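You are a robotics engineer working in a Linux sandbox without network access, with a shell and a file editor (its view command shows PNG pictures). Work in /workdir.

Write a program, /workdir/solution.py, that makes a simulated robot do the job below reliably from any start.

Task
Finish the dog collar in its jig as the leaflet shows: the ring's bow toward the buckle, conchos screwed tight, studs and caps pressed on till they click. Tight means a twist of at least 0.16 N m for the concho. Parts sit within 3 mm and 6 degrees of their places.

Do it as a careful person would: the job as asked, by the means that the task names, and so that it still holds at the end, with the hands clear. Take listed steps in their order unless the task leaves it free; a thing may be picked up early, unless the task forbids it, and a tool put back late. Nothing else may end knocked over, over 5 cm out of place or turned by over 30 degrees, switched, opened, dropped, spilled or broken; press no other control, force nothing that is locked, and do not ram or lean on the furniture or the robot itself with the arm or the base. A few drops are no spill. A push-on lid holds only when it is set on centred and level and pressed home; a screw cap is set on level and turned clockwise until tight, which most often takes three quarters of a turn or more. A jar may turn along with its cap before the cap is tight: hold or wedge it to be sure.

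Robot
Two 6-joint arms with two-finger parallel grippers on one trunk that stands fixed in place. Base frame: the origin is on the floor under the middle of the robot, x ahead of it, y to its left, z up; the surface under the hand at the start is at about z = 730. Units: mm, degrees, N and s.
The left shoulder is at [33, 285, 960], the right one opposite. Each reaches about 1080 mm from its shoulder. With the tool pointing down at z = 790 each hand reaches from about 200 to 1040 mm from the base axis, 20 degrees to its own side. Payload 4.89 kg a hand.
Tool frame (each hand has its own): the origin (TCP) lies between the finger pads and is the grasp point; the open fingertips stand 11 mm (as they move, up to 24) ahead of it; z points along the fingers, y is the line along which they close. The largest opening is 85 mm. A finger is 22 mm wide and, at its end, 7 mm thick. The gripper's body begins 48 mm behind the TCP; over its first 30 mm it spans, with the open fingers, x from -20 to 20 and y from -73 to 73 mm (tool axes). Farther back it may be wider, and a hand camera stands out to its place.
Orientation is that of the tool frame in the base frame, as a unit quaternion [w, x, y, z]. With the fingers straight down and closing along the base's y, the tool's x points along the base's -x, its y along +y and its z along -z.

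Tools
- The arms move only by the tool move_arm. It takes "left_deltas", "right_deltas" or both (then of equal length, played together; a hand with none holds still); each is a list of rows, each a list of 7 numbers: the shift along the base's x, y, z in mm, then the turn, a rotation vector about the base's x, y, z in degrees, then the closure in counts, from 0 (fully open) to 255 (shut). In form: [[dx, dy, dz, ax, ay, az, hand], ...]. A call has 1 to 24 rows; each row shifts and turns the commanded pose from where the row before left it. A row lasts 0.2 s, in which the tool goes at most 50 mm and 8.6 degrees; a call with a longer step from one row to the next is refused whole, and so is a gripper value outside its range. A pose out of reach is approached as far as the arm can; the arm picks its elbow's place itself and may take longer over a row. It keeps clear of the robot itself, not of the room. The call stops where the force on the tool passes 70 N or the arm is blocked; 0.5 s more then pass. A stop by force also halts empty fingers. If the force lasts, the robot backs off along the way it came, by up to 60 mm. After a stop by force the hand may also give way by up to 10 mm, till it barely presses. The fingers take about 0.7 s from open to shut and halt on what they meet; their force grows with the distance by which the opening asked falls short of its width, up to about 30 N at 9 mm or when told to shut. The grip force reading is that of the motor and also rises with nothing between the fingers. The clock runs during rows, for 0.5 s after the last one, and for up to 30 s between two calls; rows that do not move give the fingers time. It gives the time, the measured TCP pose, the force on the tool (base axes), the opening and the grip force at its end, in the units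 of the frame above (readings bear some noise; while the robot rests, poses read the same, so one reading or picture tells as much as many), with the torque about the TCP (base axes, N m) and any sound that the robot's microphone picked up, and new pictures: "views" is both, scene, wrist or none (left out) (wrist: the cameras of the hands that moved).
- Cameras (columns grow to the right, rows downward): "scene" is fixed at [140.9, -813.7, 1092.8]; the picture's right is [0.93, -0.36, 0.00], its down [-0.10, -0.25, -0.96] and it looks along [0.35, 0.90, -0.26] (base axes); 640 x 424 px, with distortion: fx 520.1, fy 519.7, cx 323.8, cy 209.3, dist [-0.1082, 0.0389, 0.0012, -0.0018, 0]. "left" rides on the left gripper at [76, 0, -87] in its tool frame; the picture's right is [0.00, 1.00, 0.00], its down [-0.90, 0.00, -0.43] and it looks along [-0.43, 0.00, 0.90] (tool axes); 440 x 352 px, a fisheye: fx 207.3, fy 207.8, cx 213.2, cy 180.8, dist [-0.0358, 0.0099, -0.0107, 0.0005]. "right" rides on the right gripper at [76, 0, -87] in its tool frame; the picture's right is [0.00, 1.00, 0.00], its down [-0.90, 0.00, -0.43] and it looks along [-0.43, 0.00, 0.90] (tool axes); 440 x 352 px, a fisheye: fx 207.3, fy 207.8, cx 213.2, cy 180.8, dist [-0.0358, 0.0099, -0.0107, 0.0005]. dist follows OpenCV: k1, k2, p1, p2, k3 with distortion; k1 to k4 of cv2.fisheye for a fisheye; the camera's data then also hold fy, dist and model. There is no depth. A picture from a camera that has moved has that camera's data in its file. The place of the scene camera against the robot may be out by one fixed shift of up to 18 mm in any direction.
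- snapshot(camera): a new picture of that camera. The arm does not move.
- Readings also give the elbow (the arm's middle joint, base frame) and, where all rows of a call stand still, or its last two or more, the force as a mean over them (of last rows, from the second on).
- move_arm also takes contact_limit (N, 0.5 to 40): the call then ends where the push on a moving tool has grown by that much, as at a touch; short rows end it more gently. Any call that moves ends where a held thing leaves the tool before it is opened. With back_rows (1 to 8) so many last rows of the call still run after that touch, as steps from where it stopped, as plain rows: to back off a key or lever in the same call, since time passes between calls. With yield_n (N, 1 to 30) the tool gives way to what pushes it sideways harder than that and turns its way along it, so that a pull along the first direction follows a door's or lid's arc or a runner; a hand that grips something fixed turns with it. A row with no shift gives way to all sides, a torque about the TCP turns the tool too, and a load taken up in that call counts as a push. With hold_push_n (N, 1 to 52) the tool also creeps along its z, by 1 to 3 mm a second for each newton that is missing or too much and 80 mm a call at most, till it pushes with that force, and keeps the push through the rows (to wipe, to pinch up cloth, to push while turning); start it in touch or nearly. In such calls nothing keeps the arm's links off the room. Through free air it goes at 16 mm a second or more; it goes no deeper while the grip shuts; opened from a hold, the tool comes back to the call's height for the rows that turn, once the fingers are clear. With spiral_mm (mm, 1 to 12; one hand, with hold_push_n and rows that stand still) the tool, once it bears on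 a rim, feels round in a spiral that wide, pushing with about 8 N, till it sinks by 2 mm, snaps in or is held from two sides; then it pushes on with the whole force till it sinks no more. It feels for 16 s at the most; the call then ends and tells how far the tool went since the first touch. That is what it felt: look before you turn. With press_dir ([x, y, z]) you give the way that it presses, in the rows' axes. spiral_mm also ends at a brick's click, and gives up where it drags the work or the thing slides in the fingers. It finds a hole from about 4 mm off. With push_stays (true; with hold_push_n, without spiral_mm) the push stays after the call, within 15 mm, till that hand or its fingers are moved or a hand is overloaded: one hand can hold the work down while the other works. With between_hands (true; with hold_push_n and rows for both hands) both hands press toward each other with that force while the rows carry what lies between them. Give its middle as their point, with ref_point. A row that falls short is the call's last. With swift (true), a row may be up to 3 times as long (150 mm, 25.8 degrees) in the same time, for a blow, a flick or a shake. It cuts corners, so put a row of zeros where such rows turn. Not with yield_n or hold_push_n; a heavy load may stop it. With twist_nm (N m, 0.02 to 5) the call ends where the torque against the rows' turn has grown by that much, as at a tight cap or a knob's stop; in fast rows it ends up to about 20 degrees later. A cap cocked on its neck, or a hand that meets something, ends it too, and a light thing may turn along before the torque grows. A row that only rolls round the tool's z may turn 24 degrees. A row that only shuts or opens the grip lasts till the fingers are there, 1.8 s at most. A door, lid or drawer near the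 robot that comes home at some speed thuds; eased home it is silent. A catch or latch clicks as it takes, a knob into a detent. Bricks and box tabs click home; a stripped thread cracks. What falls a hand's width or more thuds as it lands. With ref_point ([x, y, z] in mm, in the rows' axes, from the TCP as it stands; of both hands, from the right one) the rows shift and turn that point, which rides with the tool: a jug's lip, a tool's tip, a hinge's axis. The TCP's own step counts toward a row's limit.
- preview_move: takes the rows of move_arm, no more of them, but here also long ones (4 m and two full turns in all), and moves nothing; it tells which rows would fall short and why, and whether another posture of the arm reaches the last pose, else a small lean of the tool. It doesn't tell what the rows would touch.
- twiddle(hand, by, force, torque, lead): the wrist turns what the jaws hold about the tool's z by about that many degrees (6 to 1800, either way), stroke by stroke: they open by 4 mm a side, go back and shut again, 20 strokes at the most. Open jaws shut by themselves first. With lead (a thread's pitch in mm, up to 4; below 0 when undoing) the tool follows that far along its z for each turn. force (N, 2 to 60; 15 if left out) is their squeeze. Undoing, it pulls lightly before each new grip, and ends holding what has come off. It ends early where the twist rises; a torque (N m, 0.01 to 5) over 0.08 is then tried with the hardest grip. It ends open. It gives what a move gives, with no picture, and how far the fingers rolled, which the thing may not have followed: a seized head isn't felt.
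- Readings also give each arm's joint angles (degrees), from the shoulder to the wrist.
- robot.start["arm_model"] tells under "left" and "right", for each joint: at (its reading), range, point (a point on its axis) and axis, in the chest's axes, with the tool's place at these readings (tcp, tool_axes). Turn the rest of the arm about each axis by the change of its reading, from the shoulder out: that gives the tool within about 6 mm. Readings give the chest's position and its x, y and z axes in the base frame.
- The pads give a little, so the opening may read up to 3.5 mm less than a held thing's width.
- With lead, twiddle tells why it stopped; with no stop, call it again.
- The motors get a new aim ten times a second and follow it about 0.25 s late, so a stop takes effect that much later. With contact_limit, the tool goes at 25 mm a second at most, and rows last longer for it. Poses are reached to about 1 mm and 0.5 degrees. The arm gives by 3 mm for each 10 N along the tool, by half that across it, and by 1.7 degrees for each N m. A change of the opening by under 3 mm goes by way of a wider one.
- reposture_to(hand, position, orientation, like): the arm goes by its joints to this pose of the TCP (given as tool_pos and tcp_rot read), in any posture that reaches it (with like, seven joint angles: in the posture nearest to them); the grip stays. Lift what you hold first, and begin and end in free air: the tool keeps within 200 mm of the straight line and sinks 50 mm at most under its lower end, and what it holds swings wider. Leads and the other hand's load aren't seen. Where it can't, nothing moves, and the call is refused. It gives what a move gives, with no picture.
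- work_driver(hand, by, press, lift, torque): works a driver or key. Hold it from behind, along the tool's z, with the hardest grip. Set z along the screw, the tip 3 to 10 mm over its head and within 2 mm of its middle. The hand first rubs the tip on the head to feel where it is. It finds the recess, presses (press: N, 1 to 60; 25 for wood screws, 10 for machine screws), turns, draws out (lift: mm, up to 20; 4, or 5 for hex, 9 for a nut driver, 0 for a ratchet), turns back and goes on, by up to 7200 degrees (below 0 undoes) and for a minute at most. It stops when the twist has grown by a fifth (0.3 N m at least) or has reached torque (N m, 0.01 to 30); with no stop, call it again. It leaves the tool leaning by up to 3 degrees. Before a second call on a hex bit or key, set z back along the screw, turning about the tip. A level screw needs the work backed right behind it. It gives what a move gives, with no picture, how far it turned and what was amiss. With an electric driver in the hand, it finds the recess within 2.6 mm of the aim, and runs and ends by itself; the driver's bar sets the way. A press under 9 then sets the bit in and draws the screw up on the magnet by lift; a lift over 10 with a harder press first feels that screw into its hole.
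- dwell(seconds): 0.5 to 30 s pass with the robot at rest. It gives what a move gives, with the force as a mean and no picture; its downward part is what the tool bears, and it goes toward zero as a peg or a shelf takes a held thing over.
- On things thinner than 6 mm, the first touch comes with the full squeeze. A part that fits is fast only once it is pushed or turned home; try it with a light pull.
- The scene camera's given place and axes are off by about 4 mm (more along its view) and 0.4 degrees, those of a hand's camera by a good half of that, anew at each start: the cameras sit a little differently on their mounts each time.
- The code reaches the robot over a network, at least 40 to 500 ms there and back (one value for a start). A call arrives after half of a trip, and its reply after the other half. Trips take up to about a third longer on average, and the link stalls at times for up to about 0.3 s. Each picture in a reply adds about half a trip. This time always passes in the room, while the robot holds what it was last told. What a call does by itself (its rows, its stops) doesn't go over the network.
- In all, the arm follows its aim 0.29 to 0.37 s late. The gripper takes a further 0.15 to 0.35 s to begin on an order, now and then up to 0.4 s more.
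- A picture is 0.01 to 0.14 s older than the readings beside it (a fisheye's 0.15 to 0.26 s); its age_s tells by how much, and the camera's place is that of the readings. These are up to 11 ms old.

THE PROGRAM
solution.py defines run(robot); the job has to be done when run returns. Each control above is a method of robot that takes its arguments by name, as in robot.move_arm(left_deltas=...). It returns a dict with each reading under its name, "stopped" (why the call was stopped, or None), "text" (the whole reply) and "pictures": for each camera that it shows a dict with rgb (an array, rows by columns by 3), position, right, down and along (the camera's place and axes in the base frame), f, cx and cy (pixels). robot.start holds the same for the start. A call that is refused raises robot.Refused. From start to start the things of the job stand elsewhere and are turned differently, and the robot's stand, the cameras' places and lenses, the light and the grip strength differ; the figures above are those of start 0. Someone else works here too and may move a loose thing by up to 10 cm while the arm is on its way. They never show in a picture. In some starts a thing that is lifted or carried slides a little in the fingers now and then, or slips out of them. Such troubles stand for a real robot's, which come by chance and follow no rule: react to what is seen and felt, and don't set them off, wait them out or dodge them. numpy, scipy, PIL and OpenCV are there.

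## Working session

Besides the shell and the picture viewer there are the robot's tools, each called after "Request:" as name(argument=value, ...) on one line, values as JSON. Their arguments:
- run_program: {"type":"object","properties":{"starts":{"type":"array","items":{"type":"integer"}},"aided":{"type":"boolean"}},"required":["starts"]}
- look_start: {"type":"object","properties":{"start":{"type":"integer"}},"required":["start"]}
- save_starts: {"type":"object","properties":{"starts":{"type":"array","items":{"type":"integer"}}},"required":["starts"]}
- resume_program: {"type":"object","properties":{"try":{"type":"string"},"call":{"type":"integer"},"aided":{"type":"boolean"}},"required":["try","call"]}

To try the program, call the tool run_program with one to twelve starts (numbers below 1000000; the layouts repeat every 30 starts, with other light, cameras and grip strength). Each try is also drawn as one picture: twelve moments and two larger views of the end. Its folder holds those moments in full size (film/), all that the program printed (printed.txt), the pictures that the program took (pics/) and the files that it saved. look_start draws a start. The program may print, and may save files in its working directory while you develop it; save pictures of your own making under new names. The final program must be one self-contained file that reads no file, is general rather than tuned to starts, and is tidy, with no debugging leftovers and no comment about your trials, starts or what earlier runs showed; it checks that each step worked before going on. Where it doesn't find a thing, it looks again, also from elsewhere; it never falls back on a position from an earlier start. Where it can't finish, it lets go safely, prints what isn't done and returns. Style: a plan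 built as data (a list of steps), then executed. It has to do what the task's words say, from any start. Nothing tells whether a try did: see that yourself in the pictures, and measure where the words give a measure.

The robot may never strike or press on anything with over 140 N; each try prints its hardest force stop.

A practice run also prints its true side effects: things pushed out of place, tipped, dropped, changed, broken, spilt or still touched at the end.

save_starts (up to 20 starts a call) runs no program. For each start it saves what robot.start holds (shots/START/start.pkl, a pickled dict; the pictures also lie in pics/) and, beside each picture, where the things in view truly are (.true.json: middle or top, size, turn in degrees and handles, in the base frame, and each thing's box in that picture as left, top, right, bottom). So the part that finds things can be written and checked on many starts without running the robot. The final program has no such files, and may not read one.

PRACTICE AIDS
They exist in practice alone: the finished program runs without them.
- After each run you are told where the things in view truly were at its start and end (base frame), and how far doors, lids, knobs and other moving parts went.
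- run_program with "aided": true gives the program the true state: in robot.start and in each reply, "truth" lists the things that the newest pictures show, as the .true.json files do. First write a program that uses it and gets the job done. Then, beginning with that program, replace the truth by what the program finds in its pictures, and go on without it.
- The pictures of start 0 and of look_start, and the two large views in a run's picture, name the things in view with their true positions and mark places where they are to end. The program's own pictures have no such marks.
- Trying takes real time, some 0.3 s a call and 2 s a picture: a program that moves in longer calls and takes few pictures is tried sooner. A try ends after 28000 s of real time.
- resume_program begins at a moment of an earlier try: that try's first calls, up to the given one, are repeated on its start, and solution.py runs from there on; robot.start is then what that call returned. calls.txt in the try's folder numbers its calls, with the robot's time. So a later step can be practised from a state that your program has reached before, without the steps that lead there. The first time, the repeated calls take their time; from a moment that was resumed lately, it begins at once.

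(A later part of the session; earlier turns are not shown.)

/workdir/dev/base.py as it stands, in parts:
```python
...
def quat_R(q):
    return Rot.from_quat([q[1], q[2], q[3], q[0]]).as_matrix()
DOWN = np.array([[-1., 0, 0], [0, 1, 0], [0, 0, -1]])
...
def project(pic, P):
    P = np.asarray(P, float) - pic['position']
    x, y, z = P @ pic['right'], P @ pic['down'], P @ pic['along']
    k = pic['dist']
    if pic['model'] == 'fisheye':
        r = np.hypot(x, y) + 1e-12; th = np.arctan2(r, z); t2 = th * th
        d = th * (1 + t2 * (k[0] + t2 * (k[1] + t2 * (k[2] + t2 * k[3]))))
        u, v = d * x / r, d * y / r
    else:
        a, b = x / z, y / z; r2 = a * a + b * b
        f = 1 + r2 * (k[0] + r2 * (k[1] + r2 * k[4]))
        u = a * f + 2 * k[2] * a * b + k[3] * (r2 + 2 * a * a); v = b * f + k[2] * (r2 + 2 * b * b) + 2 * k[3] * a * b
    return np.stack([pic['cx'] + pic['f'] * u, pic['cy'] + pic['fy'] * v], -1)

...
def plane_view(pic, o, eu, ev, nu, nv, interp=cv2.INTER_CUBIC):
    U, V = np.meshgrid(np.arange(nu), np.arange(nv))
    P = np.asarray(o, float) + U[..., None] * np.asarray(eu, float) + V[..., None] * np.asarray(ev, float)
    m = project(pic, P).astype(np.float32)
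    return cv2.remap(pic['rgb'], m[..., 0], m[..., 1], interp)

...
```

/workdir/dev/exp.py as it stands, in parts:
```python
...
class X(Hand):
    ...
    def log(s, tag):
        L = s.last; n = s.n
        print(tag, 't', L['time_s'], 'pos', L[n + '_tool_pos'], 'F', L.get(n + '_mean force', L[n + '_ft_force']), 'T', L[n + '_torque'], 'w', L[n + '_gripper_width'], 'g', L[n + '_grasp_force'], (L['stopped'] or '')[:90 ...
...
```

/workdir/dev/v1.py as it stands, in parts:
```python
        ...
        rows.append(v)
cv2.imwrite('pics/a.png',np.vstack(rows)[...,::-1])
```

```bash
cd /workdir; grep -E '^(cap2|ros|concho0|cone0|stone0|stone3) ?' runs/014_start9/printed.txt | cut -c1-170 | head -60; python - <<'E'
import sys; sys.path.insert(0,'/workdir/dev')
from base import *
S=pickle.load(open('/workdir/runs/014_start9/shots.pkl','rb'))
for t,r in S:
    n='left' if 'left' in r['pictures'] else 'right'
    print(t,r[n+'_tool_pos'],np.round(Rot.from_matrix(quat_R(r[n+'_tcp_rot'])@DOWN.T).as_euler('zyx',degrees=True),1))
E
```

```text
cap2 at t 63.3 pos [320.5, 103.7, 778.2] F [-0.8, -0.3, -0.1] T [-0.01, -0.02, -0.01] w 22.7 g 0.0  {}
cap2 shut t 64.9 pos [320.4, 103.7, 778.2] F [-0.86, -0.04, 0.03] T [0.05, 0.02, -0.02] w 11.4 g 21.0  {}
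cap2 over t 69.8 part [ -0.4   0.4 769.7] F [-0.1, -0.2, -0.2] T [0.03, -0.04, 0.03] w 11.4  {}
cap2 from (0, -2.2) t 69.8 part [ -0.4  -1.8 769.7] F [-0.1, -0.2, -0.2] T [0.03, -0.04, 0.03] w 11.4  {}
cap2 spiral t 73.8 part [  0.6  -0.7 763.4] F [-0.35, -0.2, 7.01] T [-0.02, 0.0, -0.03] w 11.4 stopped in row 3 (left hand): it sank and bears again, or is {'the left too
cap2 open t 75.6 part [  0.6  -0.8 763.4] F [-0.06, -0.08, 0.16] T [0.0, -0.01, 0.0] w 20.0  {}
cap2 up t 77.0 part [  0.2  -0.5 786.6] F [1.0, 0.2, -0.3] T [-0.01, 0.0, -0.01] w 20.0  {}
ros0 at t 80.7 pos [389.6, -103.1, 777.4] F [0.4, -0.2, -0.3] T [0.0, 0.0, 0.0] w 43.9 g 0.1  {}
ros0 shut t 82.3 pos [384.8, -103.9, 781.6] F [-9.42, 1.28, 7.27] T [0.11, 0.24, 0.02] w 11.7 g 20.5  {}
ros0 over t 86.8 part [ -0.6  -0.3 771.5] F [0.1, -0.1, 0.1] T [0.01, 0.03, -0.03] w 0.0  {}
ros0 from (2, 0) t 86.8 part [  1.4  -0.3 771.5] F [0.1, -0.1, 0.1] T [0.01, 0.03, -0.03] w 0.0  {}
ros0 spiral t 92.8 part [ -2.3   0.1 758.5] F [-0.86, 0.47, 4.2] T [0.0, 0.0, -0.05] w 0.0 stopped in row 3 (left hand): it sank and bears again, or is {'the left tool we
ros0 open t 95.1 part [ -3.5   0.1 759.1] F [-3.09, 0.25, 1.28] T [0.0, 0.02, -0.02] w 45.1  {}
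ros0 up t 96.5 part [ -3.2  -0.2 783.9] F [0.1, 0.5, 0.2] T [0.0, 0.0, -0.03] w 41.8  {}
ros1 at t 100.2 pos [390.2, -172.4, 776.5] F [-0.8, -0.5, 1.0] T [-0.01, -0.04, -0.01] w 43.9 g 0.1  {}
ros1 shut t 102.0 pos [395.3, -172.6, 780.2] F [7.78, 0.62, 4.74] T [0.05, -0.33, 0.02] w 2.8 g 17.0  {}
ros1 over t 106.8 part [  0.9  -0.4 770.7] F [0.0, -0.5, -0.8] T [0.02, -0.01, -0.01] w 2.8  {}
ros1 from (0, 2) t 106.8 part [  0.9   1.6 770.7] F [0.0, -0.5, -0.8] T [0.02, -0.01, -0.01] w 2.8  {}
ros1 spiral t 123.0 part [  3.3   6.3 764.8] F [0.15, 0.06, 5.73] T [-0.01, 0.01, -0.02] w 2.8 stopped in row 3 (left hand): it sank and bears again, or is {'the left too
ros1 open t 124.8 part [  3.4   6.3 764.8] F [0.06, 0.0, -0.05] T [-0.01, 0.03, 0.01] w 41.9  {}
ros1 up t 126.2 part [  3.8   6.1 784.8] F [0.1, -0.3, 0.0] T [0.0, 0.0, 0.0] w 41.9  {}
ros2 at t 129.7 pos [389.8, -243.8, 776.8] F [-0.1, -0.3, 0.0] T [0.01, -0.05, 0.04] w 44.0 g 0.0  {}
ros2 shut t 131.3 pos [388.0, -244.6, 783.2] F [-4.26, 0.75, 8.31] T [0.02, 0.35, -0.03] w 15.4 g 20.4  {}
ros2 over t 136.0 part [-11.1  -7.6 782.4] F [0.3, 3.4, 22.0] T [0.12, 0.04, 0.02] w 3.2  {'stops so far': '1, the hardest at 70 N'}
ros2 from (-2, -2) t 136.0 part [-13.1  -9.6 782.4] F [0.3, 3.4, 22.0] T [0.12, 0.04, 0.02] w 3.2  {'stops so far': '1, the hardest at 70 N'}
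ros2 spiral t 153.1 part [-12.8  -9.8 781.5] F [0.03, 0.07, 6.2] T [0.13, 0.04, 0.02] w 3.0  {'the left tool went since the first touch': [0.1, -0.2, -0.9], 'stops so far
ros2 open t 155.3 part [-12.9 -10.  781.6] F [-0.06, -0.07, 0.2] T [0.01, 0.03, 0.02] w 42.2  {'stops so far': '1, the hardest at 70 N'}
ros2 up t 156.6 part [-13.8 -10.  780.5] F [-0.1, -0.3, 0.4] T [0.0, 0.01, -0.02] w 42.2  {'stops so far': '1, the hardest at 70 N'}
concho0 at t 160.3 pos [320.3, -103.9, 778.3] F [-0.2, -0.7, -0.2] T [-0.01, 0.01, 0.01] w 35.9 g 0.0  {'stops so far': '1, the hardest at 70 N'}
concho0 shut t 162.1 pos [316.7, -103.6, 778.6] F [-6.87, -0.15, 1.64] T [-0.04, 0.21, 0.02] w 24.8 g 20.6  {'stops so far': '1, the hardest at 70 N'}
concho0 over t 167.5 part [  0.1  -0.  771.8] F [-0.2, 0.6, -0.5] T [-0.03, 0.0, -0.01] w 24.8  {'stops so far': '1, the hardest at 70 N'}
concho0 from (2, 0) t 167.5 part [  2.1  -0.  771.8] F [-0.2, 0.6, -0.5] T [-0.03, 0.0, -0.01] w 24.8  {'stops so far': '1, the hardest at 70 N'}
concho0 spiral t 185.0 part [  6.1  -0.9 764.4] F [0.14, 1.01, 7.52] T [0.11, 0.07, -0.05] w 25.1  {'the left tool went since the first touch': [3.9, -0.9, -6.0], 'stops 
concho0 open t 187.2 part [  6.1  -1.1 764.7] F [0.17, 0.05, 0.14] T [-0.01, 0.0, 0.01] w 33.9  {'stops so far': '1, the hardest at 70 N'}
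concho0 up t 188.6 part [  5.8  -2.1 786.1] F [0.0, 0.1, 0.6] T [0.0, 0.04, -0.01] w 33.9  {'stops so far': '1, the hardest at 70 N'}
cone0 at t 241.9 pos [388.8, 35.7, 777.6] F [0.6, 0.3, 0.8] T [-0.01, 0.0, 0.0] w 23.3 g 0.0  {'stops so far': '1, the hardest at 70 N'}
cone0 shut t 243.8 pos [389.6, 35.6, 778.0] F [1.63, -0.1, 0.23] T [-0.04, -0.05, 0.02] w 12.8 g 20.9  {'stops so far': '1, the hardest at 70 N'}
cone0 over t 248.5 part [ -0.9  -0.2 766.8] F [0.4, 0.0, 0.3] T [-0.01, 0.03, 0.01] w 12.8  {'stops so far': '1, the hardest at 70 N'}
cone0 from (2.2, 0) t 248.5 part [  1.3  -0.2 766.8] F [0.4, 0.0, 0.3] T [-0.01, 0.03, 0.01] w 12.8  {'stops so far': '1, the hardest at 70 N'}
cone0 spiral t 266.0 part [ -2.6  -1.4 762.3] F [0.7, 1.22, 7.85] T [0.07, -0.06, -0.03] w 12.4  {'the left tool went since the first touch': [-4.0, -1.2, -2.8], 'stops s
cone0 open t 268.1 part [ -2.5  -1.1 762.3] F [0.13, 0.23, 0.26] T [0.04, 0.03, 0.04] w 21.6  {'stops so far': '1, the hardest at 70 N'}
cone0 up t 269.5 part [ -3.6  -1.6 786.4] F [0.5, 0.0, 0.0] T [0.02, 0.01, -0.03] w 21.6  {'stops so far': '1, the hardest at 70 N'}
stone0 at t 353.0 pos [388.9, -312.7, 779.0] F [-0.3, -0.6, -0.7] T [0.01, -0.02, 0.02] w 24.9 g 0.0  {'stops so far': '1, the hardest at 70 N'}
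stone0 shut t 355.0 pos [386.8, -312.5, 779.5] F [-2.96, 0.46, 0.85] T [-0.01, 0.11, 0.0] w 13.1 g 20.8  {'stops so far': '1, the hardest at 70 N'}
stone0 over t 361.0 part [ -0.1   0.2 768.1] F [0.0, -0.7, 0.6] T [0.05, 0.02, 0.0] w 13.1  {'stops so far': '1, the hardest at 70 N'}
stone0 from (0, 0) t 361.0 part [ -0.1   0.2 768.1] F [0.0, -0.7, 0.6] T [0.05, 0.02, 0.0] w 13.1  {'stops so far': '1, the hardest at 70 N'}
stone0 spiral t 364.0 part [  0.5  -0.4 761.8] F [1.38, -0.81, 5.35] T [-0.01, -0.06, 0.03] w 13.1 stopped in row 3 (left hand): it sank and bears again, or is {'the left
stone0 open t 365.6 part [  0.5  -0.4 761.9] F [-0.04, -0.06, 0.32] T [0.0, -0.01, 0.02] w 22.8  {'stops so far': '1, the hardest at 70 N'}
stone0 up t 367.0 part [ -0.5  -0.2 786.5] F [-0.4, -0.1, 0.4] T [-0.02, 0.06, 0.02] w 22.8  {'stops so far': '1, the hardest at 70 N'}
stone3 at t 430.0 pos [318.1, -384.0, 778.3] F [-4.2, 0.1, 3.0] T [0.0, 0.13, 0.03] w 25.8 g 1.8  {'stops so far': '1, the hardest at 70 N'}
stone3 shut t 431.6 pos [316.9, -384.2, 778.7] F [-5.13, -0.72, 1.82] T [-0.02, 0.11, -0.01] w 13.4 g 20.9  {'stops so far': '1, the hardest at 70 N'}
stone3 over t 436.8 part [ -0.7   0.3 767.5] F [1.0, 0.2, -0.3] T [0.01, -0.01, -0.03] w 13.4  {'stops so far': '1, the hardest at 70 N'}
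stone3 from (0, 0) t 436.8 part [ -0.7   0.3 767.5] F [1.0, 0.2, -0.3] T [0.01, -0.01, -0.03] w 13.4  {'stops so far': '1, the hardest at 70 N'}
stone3 spiral t 451.9 part [ -2.   12.6 759.6] F [0.23, 0.87, 7.48] T [-0.02, -0.03, -0.02] w 13.4  {'the right tool went since the first touch': [-1.4, 12.1, -5.0], 'sto
stone3 open t 453.9 part [ -1.9  12.8 759.7] F [0.06, 0.03, 0.28] T [-0.04, -0.02, -0.01] w 22.8  {'stops so far': '1, the hardest at 70 N'}
stone3 up t 455.3 part [ -2.4  12.5 785. ] F [-0.6, -0.2, 0.0] T [-0.02, 0.01, 0.0] w 22.8  {'stops so far': '1, the hardest at 70 N'}
ring_held [389.0, 173.6, 805.4] [-90.    0.   -0.2]
ring_over [484.1, 115.3, 785.2] [-90.   -0.1  -0.2]
ring_done [484.1, 115.4, 812.4] [-90.   -0.1  -0.2]
keeper_held [319.8, 176.0, 804.7] [-90.    0.   -0.2]
keeper_over [486.2, 108.6, 800.2] [-90.    0.   -0.2]
keeper_done [484.5, 107.6, 812.0] [-90.    0.   -0.2]
cap_held [391.1, 109.8, 805.6] [-89.9   0.1  -0.1]
cap_over [486.6, 125.7, 798.3] [-89.9   0.1  -0.1]
cap_done [483.7, 127.4, 813.0] [-90.   -0.3  -0.8]
cap2_held [319.4, 103.4, 805.2] [-90.   -0.2  -0.6]
cap2_over [484.0, 86.9, 795.2] [-90.   -0.2  -0.6]
cap2_done [484.6, 88.2, 812.1] [-90.   -0.2  -0.6]
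ros0_held [389.9, -103.7, 786.0] [-90.   -0.2  -0.6]
ros0_over [485.8, -3.7, 800.4] [-90.   -0.2  -0.6]
ros0_done [481.2, -3.6, 812.8] [-90.2  -0.5  -0.8]
ros1_held [389.9, -174.1, 805.2] [-89.8  -0.5  -0.6]
ros1_over [485.3, -100.5, 798.2] [-89.8  -0.5  -0.6]
ros1_done [488.2, -96.0, 812.3] [-89.8  -0.5  -0.5]
ros2_held [390.3, -243.5, 804.6] [-89.8  -0.5  -0.3]
ros2_over [471.3, -213.7, 812.9] [-89.9  -0.4  -1.1]
ros2_done [470.6, -214.1, 811.0] [-89.8  -0.2  -0.6]
concho0_held [319.3, -103.8, 804.7] [-89.8  -0.   -0.6]
concho0_over [486.5, -3.1, 797.7] [-89.8  -0.   -0.6]
concho0_done [490.2, -5.2, 812.0] [-91.3   0.6  -0.4]
concho1_held [319.4, -175.4, 805.0] [-91.2   0.7  -0.7]
concho1_over [488.0, -105.5, 806.1] [-91.1  -0.6  -0.8]
concho1_done [489.1, -104.9, 811.0] [-92.    8.1  -1.6]
concho2_held [319.4, -243.3, 805.8] [-92.    8.1  -1.4]
concho2_over [482.6, -204.3, 797.6] [-92.1   8.1  -1.4]
concho2_done [482.6, -207.3, 810.7] [-94.5   7.8  -1.3]
cone0_held [388.6, 36.2, 804.6] [-94.5   7.8  -1.3]
cone0_over [485.7, 59.9, 792.1] [-94.5   7.8  -1.3]
cone0_done [480.8, 58.5, 811.7] [-94.5   7.7  -0.8]
cone1_held [318.6, 36.5, 805.1] [-94.5   8.2  -1. ]
cone1_over [484.4, -65.8, 791.8] [-94.5   8.1  -1.1]
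cone1_done [483.1, -65.7, 811.4] [-94.7   7.7  -0.7]
cone2_held [389.4, -34.8, 804.2] [-94.7   8.2  -1.1]
cone2_over [484.7, -142.8, 791.7] [-94.7   8.2  -1.1]
cone2_done [481.2, -139.3, 811.4] [-95.4   7.8  -0.9]
cone3_held [318.8, -33.3, 804.9] [-95.4   8.   -0.6]
cone3_over [480.4, -266.8, 794.7] [-95.4   8.   -0.6]
cone3_done [480.5, -268.1, 811.7] [-95.2   7.2  -0.7]
stone0_held [390.3, -313.1, 805.5] [-95.2   7.2  -0.5]
stone0_over [484.3, 34.2, 794.9] [-95.2   7.2  -0.5]
stone0_done [483.9, 33.8, 813.3] [-95.2   7.   -0.8]
stone1_held [320.2, -314.0, 806.0] [-95.3   7.1  -0.9]
stone1_over [485.0, -37.8, 794.7] [-95.2   7.   -0.7]
stone1_done [480.2, -45.4, 812.8] [-94.4   5.1  -0.6]
stone2_held [389.1, -383.4, 804.0] [-94.5   5.2  -0.3]
stone2_over [487.1, -167.2, 793.7] [-94.4   5.1  -0.7]
stone2_done [484.3, -168.1, 813.0] [-95.2   3.3  -0.8]
stone3_held [319.3, -383.0, 805.4] [-89.8  -0.1  -0.1]
stone3_over [483.7, -239.4, 793.5] [-89.8  -0.1  -0.1]
stone3_done [482.0, -227.2, 811.0] [-92.3   0.2   0. ]
```

View /workdir/runs/014_start9/film.png

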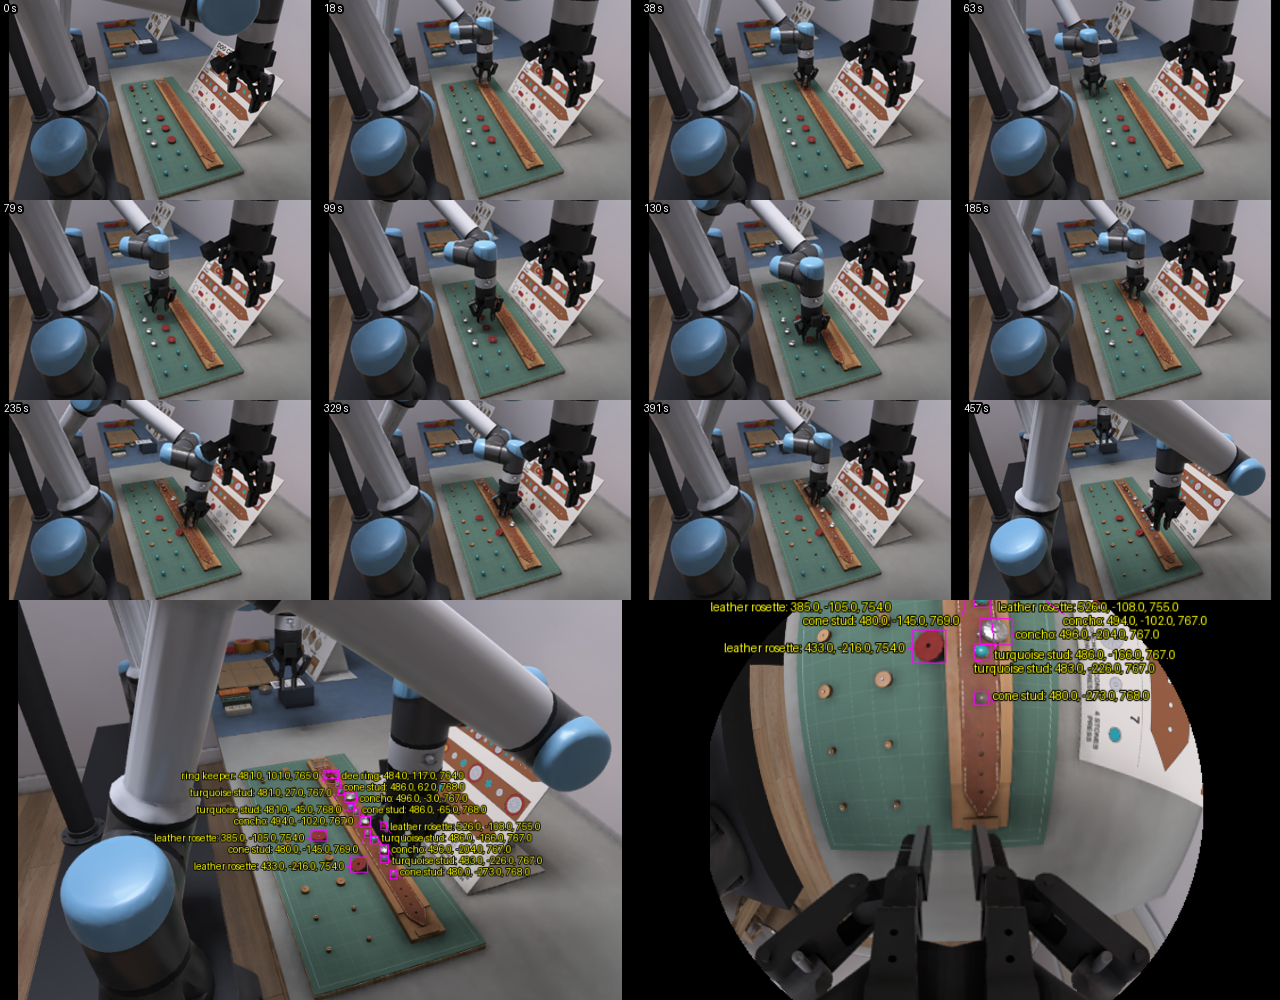

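```bash
cd /workdir; cat > dev/v2.py <<'E'
import sys; sys.path.insert(0,'/workdir/dev')
from base import *
S=dict(pickle.load(open('/workdir/runs/014_start9/shots.pkl','rb')))
ims=[]
for t in ('cap2_held','ros0_held','ros1_held','ros2_held','concho0_held','concho2_held','cone2_held','stone0_held'):
    p=S[t]['pictures']['left']
    yc=round((p['position'][1]-30+103.6)/70)*70-103.6
    v=plane_view(p,[280,yc+100,752.7],[0,-.5,0],[.5,0,0],400,480)
    for x in (319.7,389.7):
        for k in (-1,0,1):
            cv2.drawMarker(v,(int((100+70*k)*2),int((x-280)*2)),(255,255,0),cv2.MARKER_CROSS,8,1)
    cv2.line(v,(0,int((484.3-280)*2)),(20,int((484.3-280)*2)),(255,255,0))
    cv2.putText(v,t+' %d'%yc,(5,15),0,.5,(255,255,0),1); ims.append(v)
cv2.imwrite('pics/a.png',np.vstack([np.hstack(ims[:4]),np.hstack(ims[4:])])[...,::-1])
E
python dev/v2.py
```

```text
(no output)
```

View /workdir/pics/a.png

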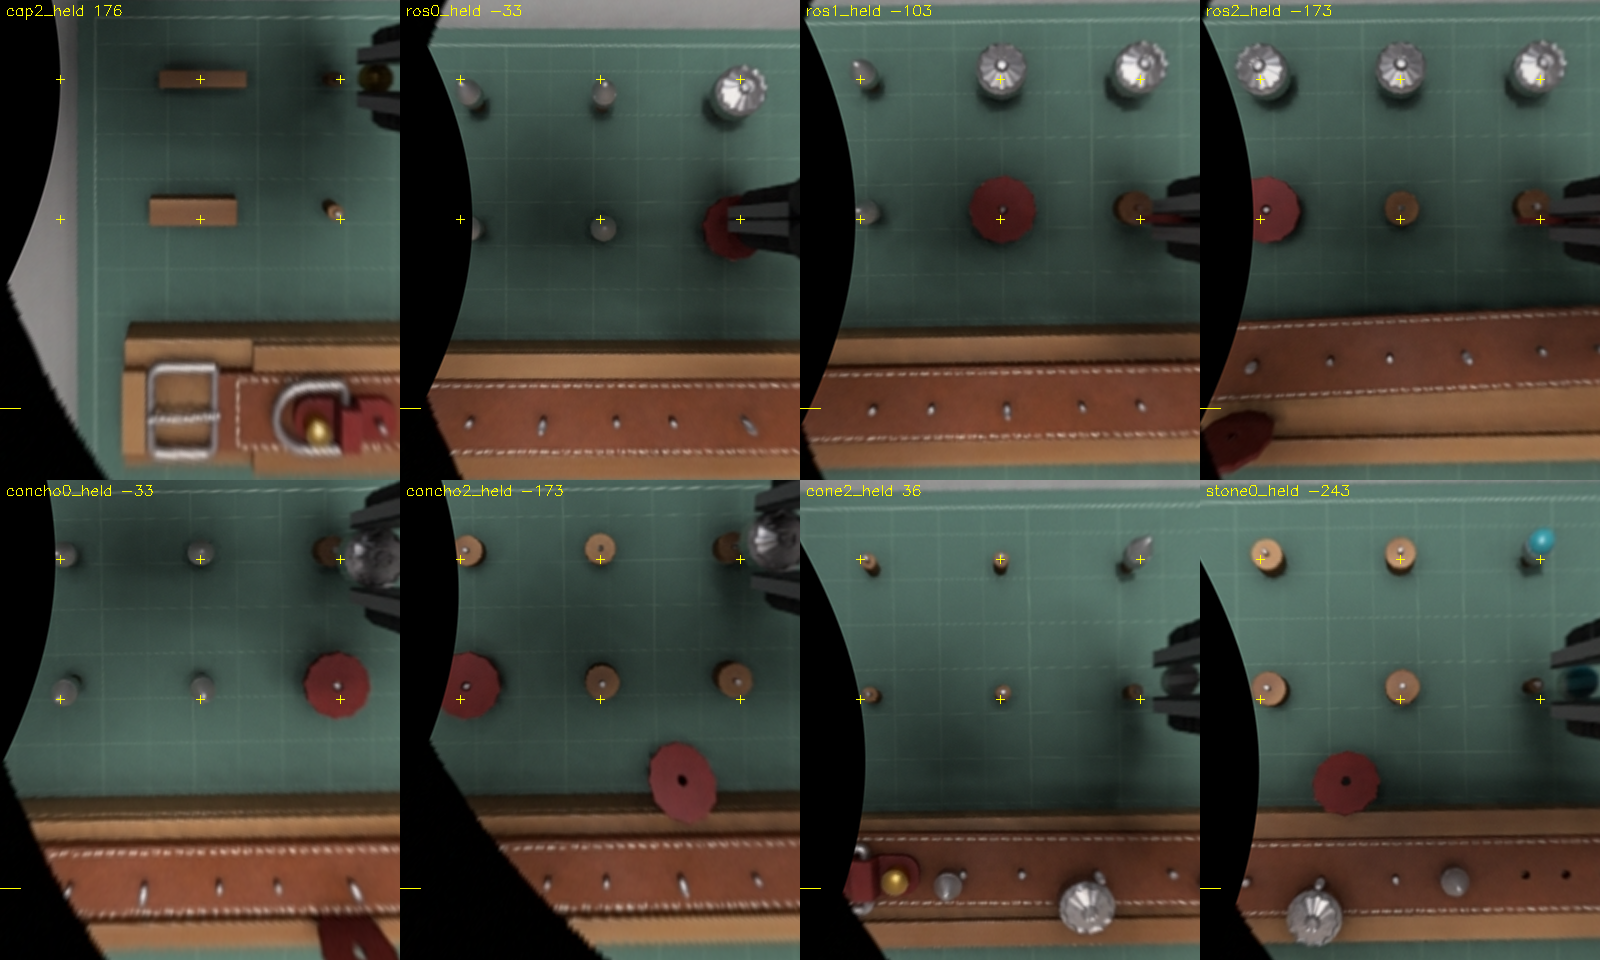

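```bash
cd /workdir; cat > dev/v3.py <<'E'
import sys; sys.path.insert(0,'/workdir/dev')
from base import *
for run in ('013_start9','014_start9'):
  S=pickle.load(open('/workdir/runs/%s/shots.pkl'%run,'rb'))
  for t,r in S:
    if not t.endswith('held'): continue
    p=list(r['pictures'].values())[0]
    c=p['position']
    v=plane_view(p,[c[0]-50,c[1]-40,744.7],[0,.5,0],[.5,0,0],200,200).astype(np.float32)
    g=np.log(v[...,1]+5); g=g-cv2.GaussianBlur(g,(0,0),3)
    vb=cv2.GaussianBlur(v,(0,0),1.5)
    m=cv2.erode(((vb[...,1]>vb[...,0]*1.1)&(vb[...,1]>30)).astype(np.uint8),np.ones((9,9)))
    X,Y=np.meshgrid(c[0]-50+.5*np.arange(200),c[1]-40+.5*np.arange(200),indexing='ij')
    out=[]
    best=None
    for a in np.arange(-3,3.01,.1):
        ca,sa=np.cos(np.radians(a)),np.sin(np.radians(a))
        U=c[0]+(X-c[0])*ca+(Y-c[1])*sa; V=c[1]-(X-c[0])*sa+(Y-c[1])*ca
        sc=0;ph=[]
        for W,pt in((U,24.84),(V,24.93)):
            b=((W%pt)/pt*100).astype(int)%100
            h=np.bincount(b[m>0],g[m>0],100)/np.maximum(1,np.bincount(b[m>0],minlength=100))
            h=cv2.GaussianBlur(np.tile(h,3)[None],(0,0),1.5)[0,100:200]
            sc+=h.max(); ph.append(round((h.argmax()+.5)*pt/100,1))
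        if best is None or sc>best[0]: best=(round(sc,3),round(a,1),ph)
    print(run,t,np.round(c),best,p.get('age_s'))
E
python dev/v3.py
```

```text
013_start9 ros_held [390. -28. 892.] (np.float64(0.016), np.float64(0.4), [np.float64(3.4), np.float64(17.6)]) 0.255
013_start9 concho_held [320. -28. 893.] (np.float64(0.046), np.float64(-0.1), [np.float64(13.5), np.float64(17.8)]) 0.254
013_start9 keeper_held [319. 252. 892.] (np.float64(0.13), np.float64(0.2), [np.float64(13.3), np.float64(10.8)]) 0.243
014_start9 ring_held [390. 250. 892.] (np.float64(0.1), np.float64(-0.3), [np.float64(2.9), np.float64(10.1)]) 0.236
014_start9 keeper_held [320. 253. 891.] (np.float64(0.159), np.float64(0.2), [np.float64(13.3), np.float64(10.3)]) 0.245
014_start9 cap_held [392. 186. 892.] (np.float64(0.043), np.float64(0.3), [np.float64(3.4), np.float64(7.6)]) 0.256
014_start9 cap2_held [320. 181. 892.] (np.float64(0.081), np.float64(0.0), [np.float64(13.5), np.float64(7.6)]) 0.24
014_start9 ros0_held [390. -26. 872.] (np.float64(0.022), np.float64(0.1), [np.float64(9.3), np.float64(16.3)]) 0.243
014_start9 ros1_held [389. -97. 891.] (np.float64(0.018), np.float64(0.0), [np.float64(22.2), np.float64(20.8)]) 0.249
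014_start9 ros2_held [ 390. -166.  891.] (np.float64(0.019), np.float64(-0.1), [np.float64(21.2), np.float64(21.8)]) 0.232
014_start9 concho0_held [320. -26. 890.] (np.float64(0.047), np.float64(-0.1), [np.float64(10.6), np.float64(18.3)]) 0.233
014_start9 concho1_held [323. -98. 891.] (np.float64(0.045), np.float64(-0.8), [np.float64(9.3), np.float64(19.8)]) 0.241
014_start9 concho2_held [ 335. -165.  889.] (np.float64(0.023), np.float64(0.0), [np.float64(20.2), np.float64(21.6)]) 0.259
014_start9 cone0_held [407. 114. 888.] (np.float64(0.026), np.float64(0.0), [np.float64(23.7), np.float64(20.3)]) 0.253
014_start9 cone1_held [337. 114. 889.] (np.float64(0.021), np.float64(-0.1), [np.float64(23.7), np.float64(19.1)]) 0.231
014_start9 cone2_held [408.  43. 888.] (np.float64(0.023), np.float64(0.0), [np.float64(22.2), np.float64(17.3)]) 0.258
014_start9 cone3_held [338.  43. 890.] (np.float64(0.03), np.float64(0.0), [np.float64(22.7), np.float64(21.3)]) 0.239
014_start9 stone0_held [ 409. -237.  890.] (np.float64(0.028), np.float64(0.0), [np.float64(19.3), np.float64(20.1)]) 0.232
014_start9 stone1_held [ 338. -236.  890.] (np.float64(0.024), np.float64(-0.9), [np.float64(19.5), np.float64(19.1)]) 0.239
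014_start9 stone2_held [ 403. -307.  890.] (np.float64(0.024), np.float64(0.1), [np.float64(20.2), np.float64(19.8)]) 0.259
014_start9 stone3_held [ 318. -308.  892.] (np.float64(0.065), np.float64(0.1), [np.float64(7.1), np.float64(22.1)]) 0.22
```

```bash
cd /workdir; python - <<'E'
import pickle,numpy as np,json
np.set_printoptions(suppress=True,linewidth=200)
for s in range(30):
    r=pickle.load(open(f'shots/{s}/start.pkl','rb'))
    print(s,np.round(r['pictures']['scene']['position']),r['left_tool_pos'],r['right_tool_pos'],r['left_tcp_rot'],r['right_tcp_rot'],r['chest position'],r['left_joint angles'][-1])
print(r['arm_model']['left']); print({k:v for k,v in r['pictures']['left'].items() if k!='rgb'})
E
ls runs/014_start9/pics | head; cat runs/014_start9/pics/$(ls runs/014_start9/pics | grep json | sed -n 5p)
```

```text
0 [ 141. -814. 1093.] [526.9, 191.2, 1073.2] [561.6, -312.0, 1015.4] [0.0, 0.0, 1.0, 0.0] [0.0, 0.0, 1.0, 0.0] [-0.1, -0.0, 960.1] 11.2
1 [  60. -753. 1284.] [700.5, 302.8, 1009.3] [659.8, -286.5, 1048.0] [0.0, 0.0, 1.0, 0.0] [0.0, 0.0, 1.0, 0.0] [-0.0, 0.0, 960.1] -1.5
2 [ -98.  914. 1600.] [587.3, 277.3, 1078.1] [602.4, -343.1, 996.9] [0.0, -0.001, 1.0, 0.0] [0.0, 0.0, 1.0, 0.0] [0.0, 0.1, 960.2] 1.0
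3 [ 102. -719. 1349.] [540.8, 147.1, 1066.3] [640.3, -271.6, 1064.2] [0.0, 0.0, 1.0, 0.0] [0.0, 0.0, 1.0, 0.0] [0.2, -0.0, 960.0] 15.6
4 [ 163.  808. 1048.] [529.4, 183.5, 1077.0] [614.2, -224.9, 1053.4] [0.0, 0.0, 1.0, 0.0] [0.0, 0.0, 1.0, 0.0] [-0.1, -0.2, 959.9] 12.0
5 [ 102. -693. 1321.] [624.1, 206.3, 1096.4] [509.1, -234.4, 1002.8] [0.0, 0.0, 1.0, 0.0] [0.0, 0.0, 1.0, 0.0] [-0.2, 0.2, 959.8] 7.9
6 [  66. -736. 1213.] [522.9, 202.2, 1035.9] [521.0, -293.7, 1052.1] [0.0, 0.0, 1.0, 0.0] [0.0, 0.0, 1.0, 0.0] [-0.0, -0.0, 960.0] 10.0
7 [  32. -645. 1260.] [624.6, 287.5, 1047.6] [521.8, -204.5, 1037.6] [0.0, 0.0, 1.0, 0.0] [0.0, 0.0, 1.0, 0.0] [0.0, -0.1, 960.1] -0.1
8 [  97. -842. 1056.] [563.9, 225.7, 1085.6] [640.7, -288.0, 1092.3] [0.0, -0.001, 1.0, 0.0] [0.0, 0.0, 1.0, 0.0] [0.1, -0.1, 960.0] 6.8
9 [ 179. -811. 1336.] [558.5, 46.9, 1088.7] [492.9, -449.2, 1052.4] [0.0, 0.0, 1.0, 0.0] [0.0, 0.0, 1.0, 0.0] [-0.0, -0.1, 960.0] 24.4
10 [  90. -716. 1120.] [669.2, 436.9, 1048.9] [661.8, -143.7, 993.8] [0.0, 0.0, 1.0, 0.0] [0.0, 0.0, 1.0, 0.0] [-0.2, 0.1, 960.0] -14.3
11 [  26. -573. 1245.] [581.2, 397.1, 1037.0] [541.8, -144.4, 1023.1] [0.0, 0.0, 1.0, 0.0] [0.0, 0.0, 1.0, 0.0] [-0.1, -0.2, 960.1] -12.4
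12 [  80. -751. 1145.] [536.6, 162.1, 1087.1] [573.7, -261.2, 998.2] [0.0, 0.0, 1.0, 0.0] [0.0, 0.0, 1.0, 0.0] [0.3, -0.0, 959.9] 14.1
13 [  71. -569. 1420.] [629.4, 352.4, 1018.3] [548.0, -118.7, 1039.9] [0.0, 0.0, 1.0, 0.0] [0.0, 0.0, 1.0, 0.0] [0.0, -0.1, 960.1] -6.8
14 [ -24.  961. 1530.] [552.1, 95.5, 1090.5] [590.5, -453.8, 1095.3] [0.0, 0.0, 1.0, 0.0] [0.0, 0.0, 1.0, 0.0] [0.1, -0.0, 960.2] 20.3
15 [ 125.  797. 1056.] [592.2, 221.7, 1069.8] [616.3, -315.6, 992.7] [0.0, -0.001, 1.0, 0.0] [0.0, 0.0, 1.0, 0.0] [0.1, 0.1, 960.0] 6.8
16 [  72. -901. 1121.] [579.6, 247.9, 1082.8] [644.4, -387.9, 1069.8] [0.0, 0.0, 1.0, 0.0] [0.0, 0.0, 1.0, 0.0] [-0.1, 0.1, 959.9] 4.2
17 [  42. -612. 1424.] [667.4, 390.3, 1042.8] [545.5, -128.0, 1082.2] [0.0, 0.0, 1.0, 0.0] [0.0, 0.0, 1.0, 0.001] [0.2, -0.1, 960.1] -9.9
18 [ 272.  720. 1445.] [541.0, 146.7, 1049.3] [634.6, -316.1, 1043.4] [0.0, -0.001, 1.0, 0.0] [0.0, 0.0, 1.0, 0.0] [0.0, -0.1, 960.0] 15.6
19 [  68. -681. 1154.] [512.0, 228.3, 1049.9] [520.1, -209.0, 1061.6] [0.0, 0.0, 1.0, 0.0] [0.0, 0.0, 1.0, 0.0] [0.0, 0.1, 960.0] 7.1
20 [ 273.  661. 1388.] [543.8, 135.9, 1084.9] [543.6, -435.1, 1079.3] [0.0, 0.0, 1.0, 0.0] [0.0, 0.0, 1.0, 0.0] [0.0, 0.1, 959.9] 16.6
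21 [ 218. -692. 1100.] [638.5, 417.8, 1088.2] [556.2, -68.9, 1072.9] [0.0, 0.0, 1.0, 0.0] [0.0, 0.0, 1.0, 0.0] [0.0, 0.1, 960.1] -13.2
22 [ 130. -819. 1216.] [525.2, 196.0, 1076.0] [672.4, -313.9, 1025.3] [0.0, 0.0, 1.0, 0.0] [0.0, 0.0, 1.0, 0.0] [0.2, -0.1, 960.1] 10.7
23 [ 243. -750. 1134.] [585.1, 239.1, 1065.7] [586.4, -265.3, 1017.3] [0.0, 0.0, 1.0, 0.0] [0.0, 0.0, 1.0, 0.0] [-0.1, 0.1, 960.0] 5.1
24 [ 195.  722. 1427.] [671.4, 229.6, 1014.5] [678.3, -349.0, 1031.5] [0.0, 0.0, 1.0, 0.0] [0.001, -0.001, 1.0, -0.002] [0.3, 0.1, 960.0] 5.3
25 [  35.  687. 1412.] [588.5, 271.2, 1001.5] [701.0, -364.6, 1011.7] [0.0, -0.001, 1.0, 0.0] [0.001, -0.001, 1.0, -0.001] [-0.2, 0.1, 960.1] 1.7
26 [ 262. -798. 1081.] [634.1, 129.3, 993.5] [530.0, -305.3, 1072.6] [0.0, 0.0, 1.0, 0.0] [0.0, 0.0, 1.0, 0.0] [-0.0, -0.3, 959.9] 14.8
27 [  57. -797. 1161.] [598.3, 251.3, 1032.6] [601.0, -303.9, 1048.1] [0.0, 0.0, 1.0, 0.0] [0.0, 0.0, 1.0, 0.0] [0.2, 0.1, 959.8] 3.6
28 [ 146.   -2. 1732.] [573.1, 213.3, 1015.9] [581.9, -230.4, 1045.9] [0.0, 0.0, 1.0, 0.0] [0.0, 0.0, 1.0, 0.0] [0.1, 0.1, 959.8] 7.9
29 [   2. -737. 1252.] [687.4, 324.6, 1011.8] [566.8, -208.2, 1081.0] [0.0, 0.0, 1.0, 0.0] [0.0, 0.0, 1.0, 0.0] [-0.1, 0.0, 959.9] -3.5
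{'at': [-3.54, 19.67, 0.0, 86.09, 105.76, 89.98, -3.54], 'range': [[-170.0, 170.0], [-95.0, 112.0], [0.0, 0.0], [2.0, 164.0], [-66.0, 273.0], [-170.0, 170.0], [-175.0, 175.0]], 'point': [[60.0, 420.0, 0.0], [68.5, 282.3, 0.0], [68.5, 282.3, 0.0], [203.2, 421.9, 400.2], [579.8, 445.2, 293.7], [587.6, 318.4, 293.7], [687.4, 324.6, 193.8]], 'axis': [[0.0, 0.0, -1.0], [-0.0618, 0.9981, 0.0], [0.0, 0.0, 0.0], [-0.0618, 0.9981, 0.0], [0.0618, -0.9981, 0.0], [0.9981, 0.0618, 0.0001], [-0.0001, 0.0003, 1.0]], 'slides': [False, False, False, False, False, False, False], 'tcp': [687.5, 324.5, 51.7], 'tool_axes': [[-1.0, 0.0, -0.0001], [0.0, 1.0, -0.0003], [0.0001, -0.0003, -1.0]]}
{'position': array([ 612.2,  324.2, 1098.7]), 'right': array([ 0.0009,  1.    , -0.0006]), 'down': array([ 0.903 , -0.0006,  0.4295]), 'along': array([ 0.4295, -0.0009, -0.903 ]), 'f': 207.3, 'cx': 213.2, 'cy': 180.8, 'fy': 207.8, 'dist': array([-0.0358,  0.0099, -0.0107,  0.0005]), 'model': 'fisheye', 'age_s': 0.181}
000_left.json
000_left.png
000_right.json
000_right.png
000_scene.json
000_scene.png
011_left.json
011_left.png
014_left.json
014_left.png
{"position": [484.5, 191.8, 871.8], "right": [1.0, 0.0008, 0.0013], "down": [0.0001, -0.902, 0.4319], "along": [0.0016, -0.4319, -0.902], "f": 207.3, "cx": 213.2, "cy": 180.8, "fy": 207.8, "dist": [-0.0358, 0.0099, -0.0107, 0.0005], "model": "fisheye", "age_s": 0.239}
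```

```bash
mkdir -p /workdir/dev/src; cd /workdir; cat > dev/src/10_geometry.py <<'E'
from dataclasses import dataclass

import cv2
import numpy as np
from scipy.ndimage import map_coordinates
from scipy.optimize import least_squares, minimize
from scipy.spatial.transform import Rotation

# ---------------------------------------------------------------- geometry

DOWN = np.diag([-1.0, 1.0, -1.0])


def unit(angle):
    return np.array([np.cos(np.radians(angle)), np.sin(np.radians(angle))])


def wrap(angle, period=360.0):
    return (angle + period / 2) % period - period / 2


def tool_axes(yaw, lean=0.0):
    """Fingers down, turned by yaw about the vertical and leaning about the tool's x."""
    return Rotation.from_euler('xz', [lean, yaw], degrees=True).as_matrix() @ DOWN


@dataclass
class Pose:
    """A level frame: its origin and the heading of its first axis."""
    x: float
    y: float
    z: float
    heading: float = 0.0

    @property
    def xy(self):
        return np.array([self.x, self.y])

    def at(self, along=0.0, across=0.0, up=0.0):
        along, across, up = np.broadcast_arrays(along, across, up)
        c, s = unit(self.heading)
        return np.stack([self.x + c * along - s * across, self.y + s * along + c * across, self.z + up], -1)

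    def local(self, points):
        c, s = unit(self.heading)
        dx, dy = points[..., 0] - self.x, points[..., 1] - self.y
        return c * dx + s * dy, c * dy - s * dx

    def moved(self, along=0.0, across=0.0, up=0.0, turn=0.0):
        return Pose(*self.at(along, across, up), self.heading + turn)


class View:
    """A picture of a hand's fisheye camera; mount is the camera's error (shift, turn) in its own axes."""

    def __init__(self, picture, mount=np.zeros(6)):
        self.picture = picture
        self.rgb = np.asarray(picture['rgb'], np.float32)
        u, _, vt = np.linalg.svd(np.column_stack([picture['right'], picture['down'], picture['along']]))
        self.given_axes = u @ vt
        self.focal = np.array([picture['f'], picture['fy']])
        self.centre = np.array([picture['cx'], picture['cy']])
        self.set_mount(mount)

    def set_mount(self, mount):
        self.position = np.asarray(self.picture['position']) + self.given_axes @ mount[:3]
        self.axes = self.given_axes @ Rotation.from_rotvec(mount[3:6], degrees=True).as_matrix()

    def _bend(self, angle):
        k, a2 = self.picture['dist'], angle * angle
        return 1 + a2 * (k[0] + a2 * (k[1] + a2 * (k[2] + a2 * k[3])))

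    def project(self, points):
        p = (np.asarray(points) - self.position) @ self.axes
        radius = np.hypot(p[..., 0], p[..., 1]) + 1e-9
        angle = np.minimum(np.arctan2(radius, p[..., 2]), 1.4)
        return self.centre + self.focal * p[..., :2] * (angle * self._bend(angle) / radius)[..., None]

    def on_level(self, pixels, z):
        d = (np.asarray(pixels) - self.centre) / self.focal
        bent = np.hypot(d[..., 0], d[..., 1]) + 1e-9
        angle = bent
        for _ in range(6):
            angle = bent / self._bend(angle)
        rays = np.concatenate([d * (np.sin(angle) / bent)[..., None], np.cos(angle)[..., None]], -1) @ self.axes.T
        return self.position + rays * ((z - self.position[2]) / rays[..., 2])[..., None]

    def sample(self, image, points):
        pixels = self.project(points)
        return map_coordinates(image, [pixels[..., 1], pixels[..., 0]], order=1, cval=0.0)

    def from_above(self, image, pose, along, across):
        """The image laid out on the level of pose: one row for each across, one column for each along."""
        pixels = self.project(pose.at(along[None, :], across[:, None])).astype(np.float32)
        return cv2.remap(image, pixels[..., 0], pixels[..., 1], cv2.INTER_LINEAR)

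E
cat > dev/src/50_hand.py <<'E'
# ---------------------------------------------------------------- arms

CAMERA_OUT = 76.0


def fingertip_reach(opening):
    """How far the fingertips stand ahead of the TCP."""
    return np.sqrt(57.5 ** 2 - (opening / 2 - 5.7) ** 2) - 33.17


def closure(opening):
    return float(np.interp(opening, [0, 8.1, 18, 28, 38.6, 48.8, 58.7, 72, 85], [255, 230, 200, 170, 140, 110, 80, 40, 0]))


class Hand:
    """One arm. It keeps track of the commanded pose, since the rows are steps from that."""

    def __init__(self, robot, name):
        self.robot, self.name = robot, name
        self.side = 1 if name == 'left' else -1
        self.reply = robot.start
        self.mount = np.zeros(6)
        self.grip = closure(self.opening)
        self.yaw = 0.0
        self.rows = []
        self._aim_at_reading()

    def read(self, what):
        return self.reply[f'{self.name}_{what}']

    @property
    def position(self):
        return np.array(self.read('tool_pos'), float)

    @property
    def axes(self):
        w, x, y, z = self.read('tcp_rot')
        return Rotation.from_quat([x, y, z, w]).as_matrix()

    @property
    def opening(self):
        return self.read('gripper_width')

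    @property
    def force(self):
        return np.array(self.reply.get(f'{self.name}_mean force', self.read('ft_force')), float)

    def _aim_at_reading(self):
        self.aim, self.aim_axes = self.position, self.axes
        self.yaw += wrap(np.degrees(np.arctan2(-self.axes[0, 1], self.axes[1, 1])) - self.yaw)
        self.lean = 0.0
        self.readings = 1

    def _row(self, position, axes):
        turn = Rotation.from_matrix(axes @ self.aim_axes.T).as_rotvec(degrees=True)
        self.rows.append([*map(float, position - self.aim), *map(float, turn), self.grip])
        self.aim, self.aim_axes = position, axes

    def to(self, xy=None, z=None, yaw=None, lean=0.0, step=48.0):
        """Queue a straight move."""
        start, yaw0, lean0 = self.aim, self.yaw, self.lean
        end = np.array([*(start[:2] if xy is None else xy[:2]), start[2] if z is None else z])
        self.yaw, self.lean = yaw0 if yaw is None else yaw, lean
        askew = Rotation.from_matrix(self.aim_axes @ tool_axes(yaw0, lean0).T)
        angle = abs(self.yaw - yaw0) + abs(lean - lean0) + np.degrees(askew.magnitude())
        count = int(max(1, np.ceil(np.linalg.norm(end - start) / step), np.ceil(angle / 8.4)))
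        for k in np.arange(1, count + 1) / count:
            rest = Rotation.from_rotvec(askew.as_rotvec() * (1 - k)).as_matrix()
            self._row(start + k * (end - start), rest @ tool_axes(yaw0 + k * (self.yaw - yaw0), lean0 + k * (lean - lean0)))
        return self

    def roll(self, by, step=23.5):
        """Queue a turn about the tool's own axis, anticlockwise as seen from above."""
        count = int(np.ceil(abs(by) / step))
        for _ in range(count):
            self._row(self.aim, self.aim_axes @ Rotation.from_euler('z', -by / count, degrees=True).as_matrix())
        self.yaw += by
        return self

    def wait(self, rows=1):
        for _ in range(rows):
            self._row(self.aim, self.aim_axes)
        return self

    def jaws(self, opening):
        """The opening for the rows queued from here on."""
        self.grip = closure(opening)
        return self

    def go(self, **options):
        """Play the queued rows; the options hold for the last call. Tells whether they all ran."""
        rows, self.rows = self.rows, []
        while rows:
            first = len(rows) - 24 if 24 < len(rows) <= 48 else 24
            batch, rows = rows[:first], rows[first:]
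            self.reply = self.robot.move_arm(**{f'{self.name}_deltas': batch}, **({} if rows else options))
            if self.reply['stopped'] or 'hold_push_n' in options:
                self._aim_at_reading()
                return not self.reply['stopped']
        if np.linalg.norm(self.position - self.aim) > 4 and np.linalg.norm(self.force) < 3:
            self._aim_at_reading()
            return False
        if np.linalg.norm(self.force) < 1.5:
            self.readings = min(self.readings + 1, 10)
            self.aim = self.aim + (self.position - self.aim) / self.readings
        return True

    def look(self):
        """Play the queued rows and take a picture once the hand is at rest."""
        self.wait(2).go(views='wrist')
        picture = self.reply['pictures'].get(self.name) or self.robot.snapshot(camera=self.name)['pictures'][self.name]
        return View(picture, self.mount)

E
cat > dev/collect.py <<'E'

def run(robot):
    import pickle
    L, R = Hand(robot, 'left'), Hand(robot, 'right')
    shots = []
    def look(tag):
        v = L.look(); shots.append((tag, v.picture)); print(tag, L.reply['time_s'], L.position, L.reply['stopped']); return v
    try:
        R.to(z=1100).to([450, -480]).go()
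        L.to(z=1100).to([420, 0], 1050); v = look('overview')
        f = cv2.GaussianBlur(v.rgb, (0, 0), 1) + 3
        g = ((f[..., 1] > 1.12 * f[..., 0]) & (f[..., 1] > .98 * f[..., 2]) & (f[..., 1] > 30)).astype(np.uint8)
        xs, ys = np.arange(100, 800, 2.), np.arange(-600, 600, 2.)
        m = cv2.morphologyEx(v.from_above(g, Pose(0, 0, 745), xs, ys), cv2.MORPH_OPEN, np.ones((3, 3)))
        m = cv2.morphologyEx(m, cv2.MORPH_CLOSE, np.ones((41, 41)))
        c = max(cv2.findContours(m, cv2.RETR_EXTERNAL, cv2.CHAIN_APPROX_NONE)[0], key=cv2.contourArea)
        (u, w), size, a = cv2.minAreaRect(c); C = np.array([100 + 2 * u, -600 + 2 * w]); print(C, np.multiply(size, 2), a)
        D = np.round((C - [371, 0]) / 50) * 50; C = D + [371, 0]
        L.to(C + [15, 150], 860); look('s1')
        L.to(C + [15, -150]); look('s2')
        L.to(C + [-40, 30], 835).roll(90); look('s3')
        L.roll(-180).to(C + [-40, -60], lean=25); look('s4')
        L.to(C + [-40, -60], lean=-25); look('s5')
        L.to(C + [-40, 0], 815); look('s6')
        shots.append(('s6b', robot.snapshot(camera='left')['pictures']['left']))
        for s in (-136, 0, 100, 210):
            L.to(D + [434.3, -3.6 + s - 76], 815); look('post%d' % s)
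        for tag, x, y in (('ring', 339.7, 279), ('keeper', 269.7, 276.4), ('cap', 269.7, 206.4), ('cap', 339.7, 206.4), ('cone', 339.7, 136.4), ('cone', 269.7, 66.4), ('concho', 269.7, -3.6), ('rosette', 339.7, -73.6), ('stone', 339.7, -213.6)):
            p = D + [x, y]; yaw = -90
            if np.hypot(*(p + [0, -76] - [60, 420])) < 295 or np.hypot(*(p + [0, -76] - [60, -420])) < 305: yaw = 0
            L.to(p + 76 * unit(yaw), 815, yaw); look('%s %g %g' % (tag, *p))
    finally:
        pickle.dump((D, shots), open('shots.pkl', 'wb'))
E
cat dev/src/10_geometry.py dev/src/50_hand.py dev/collect.py > solution.py
```

```text
(no output)
```

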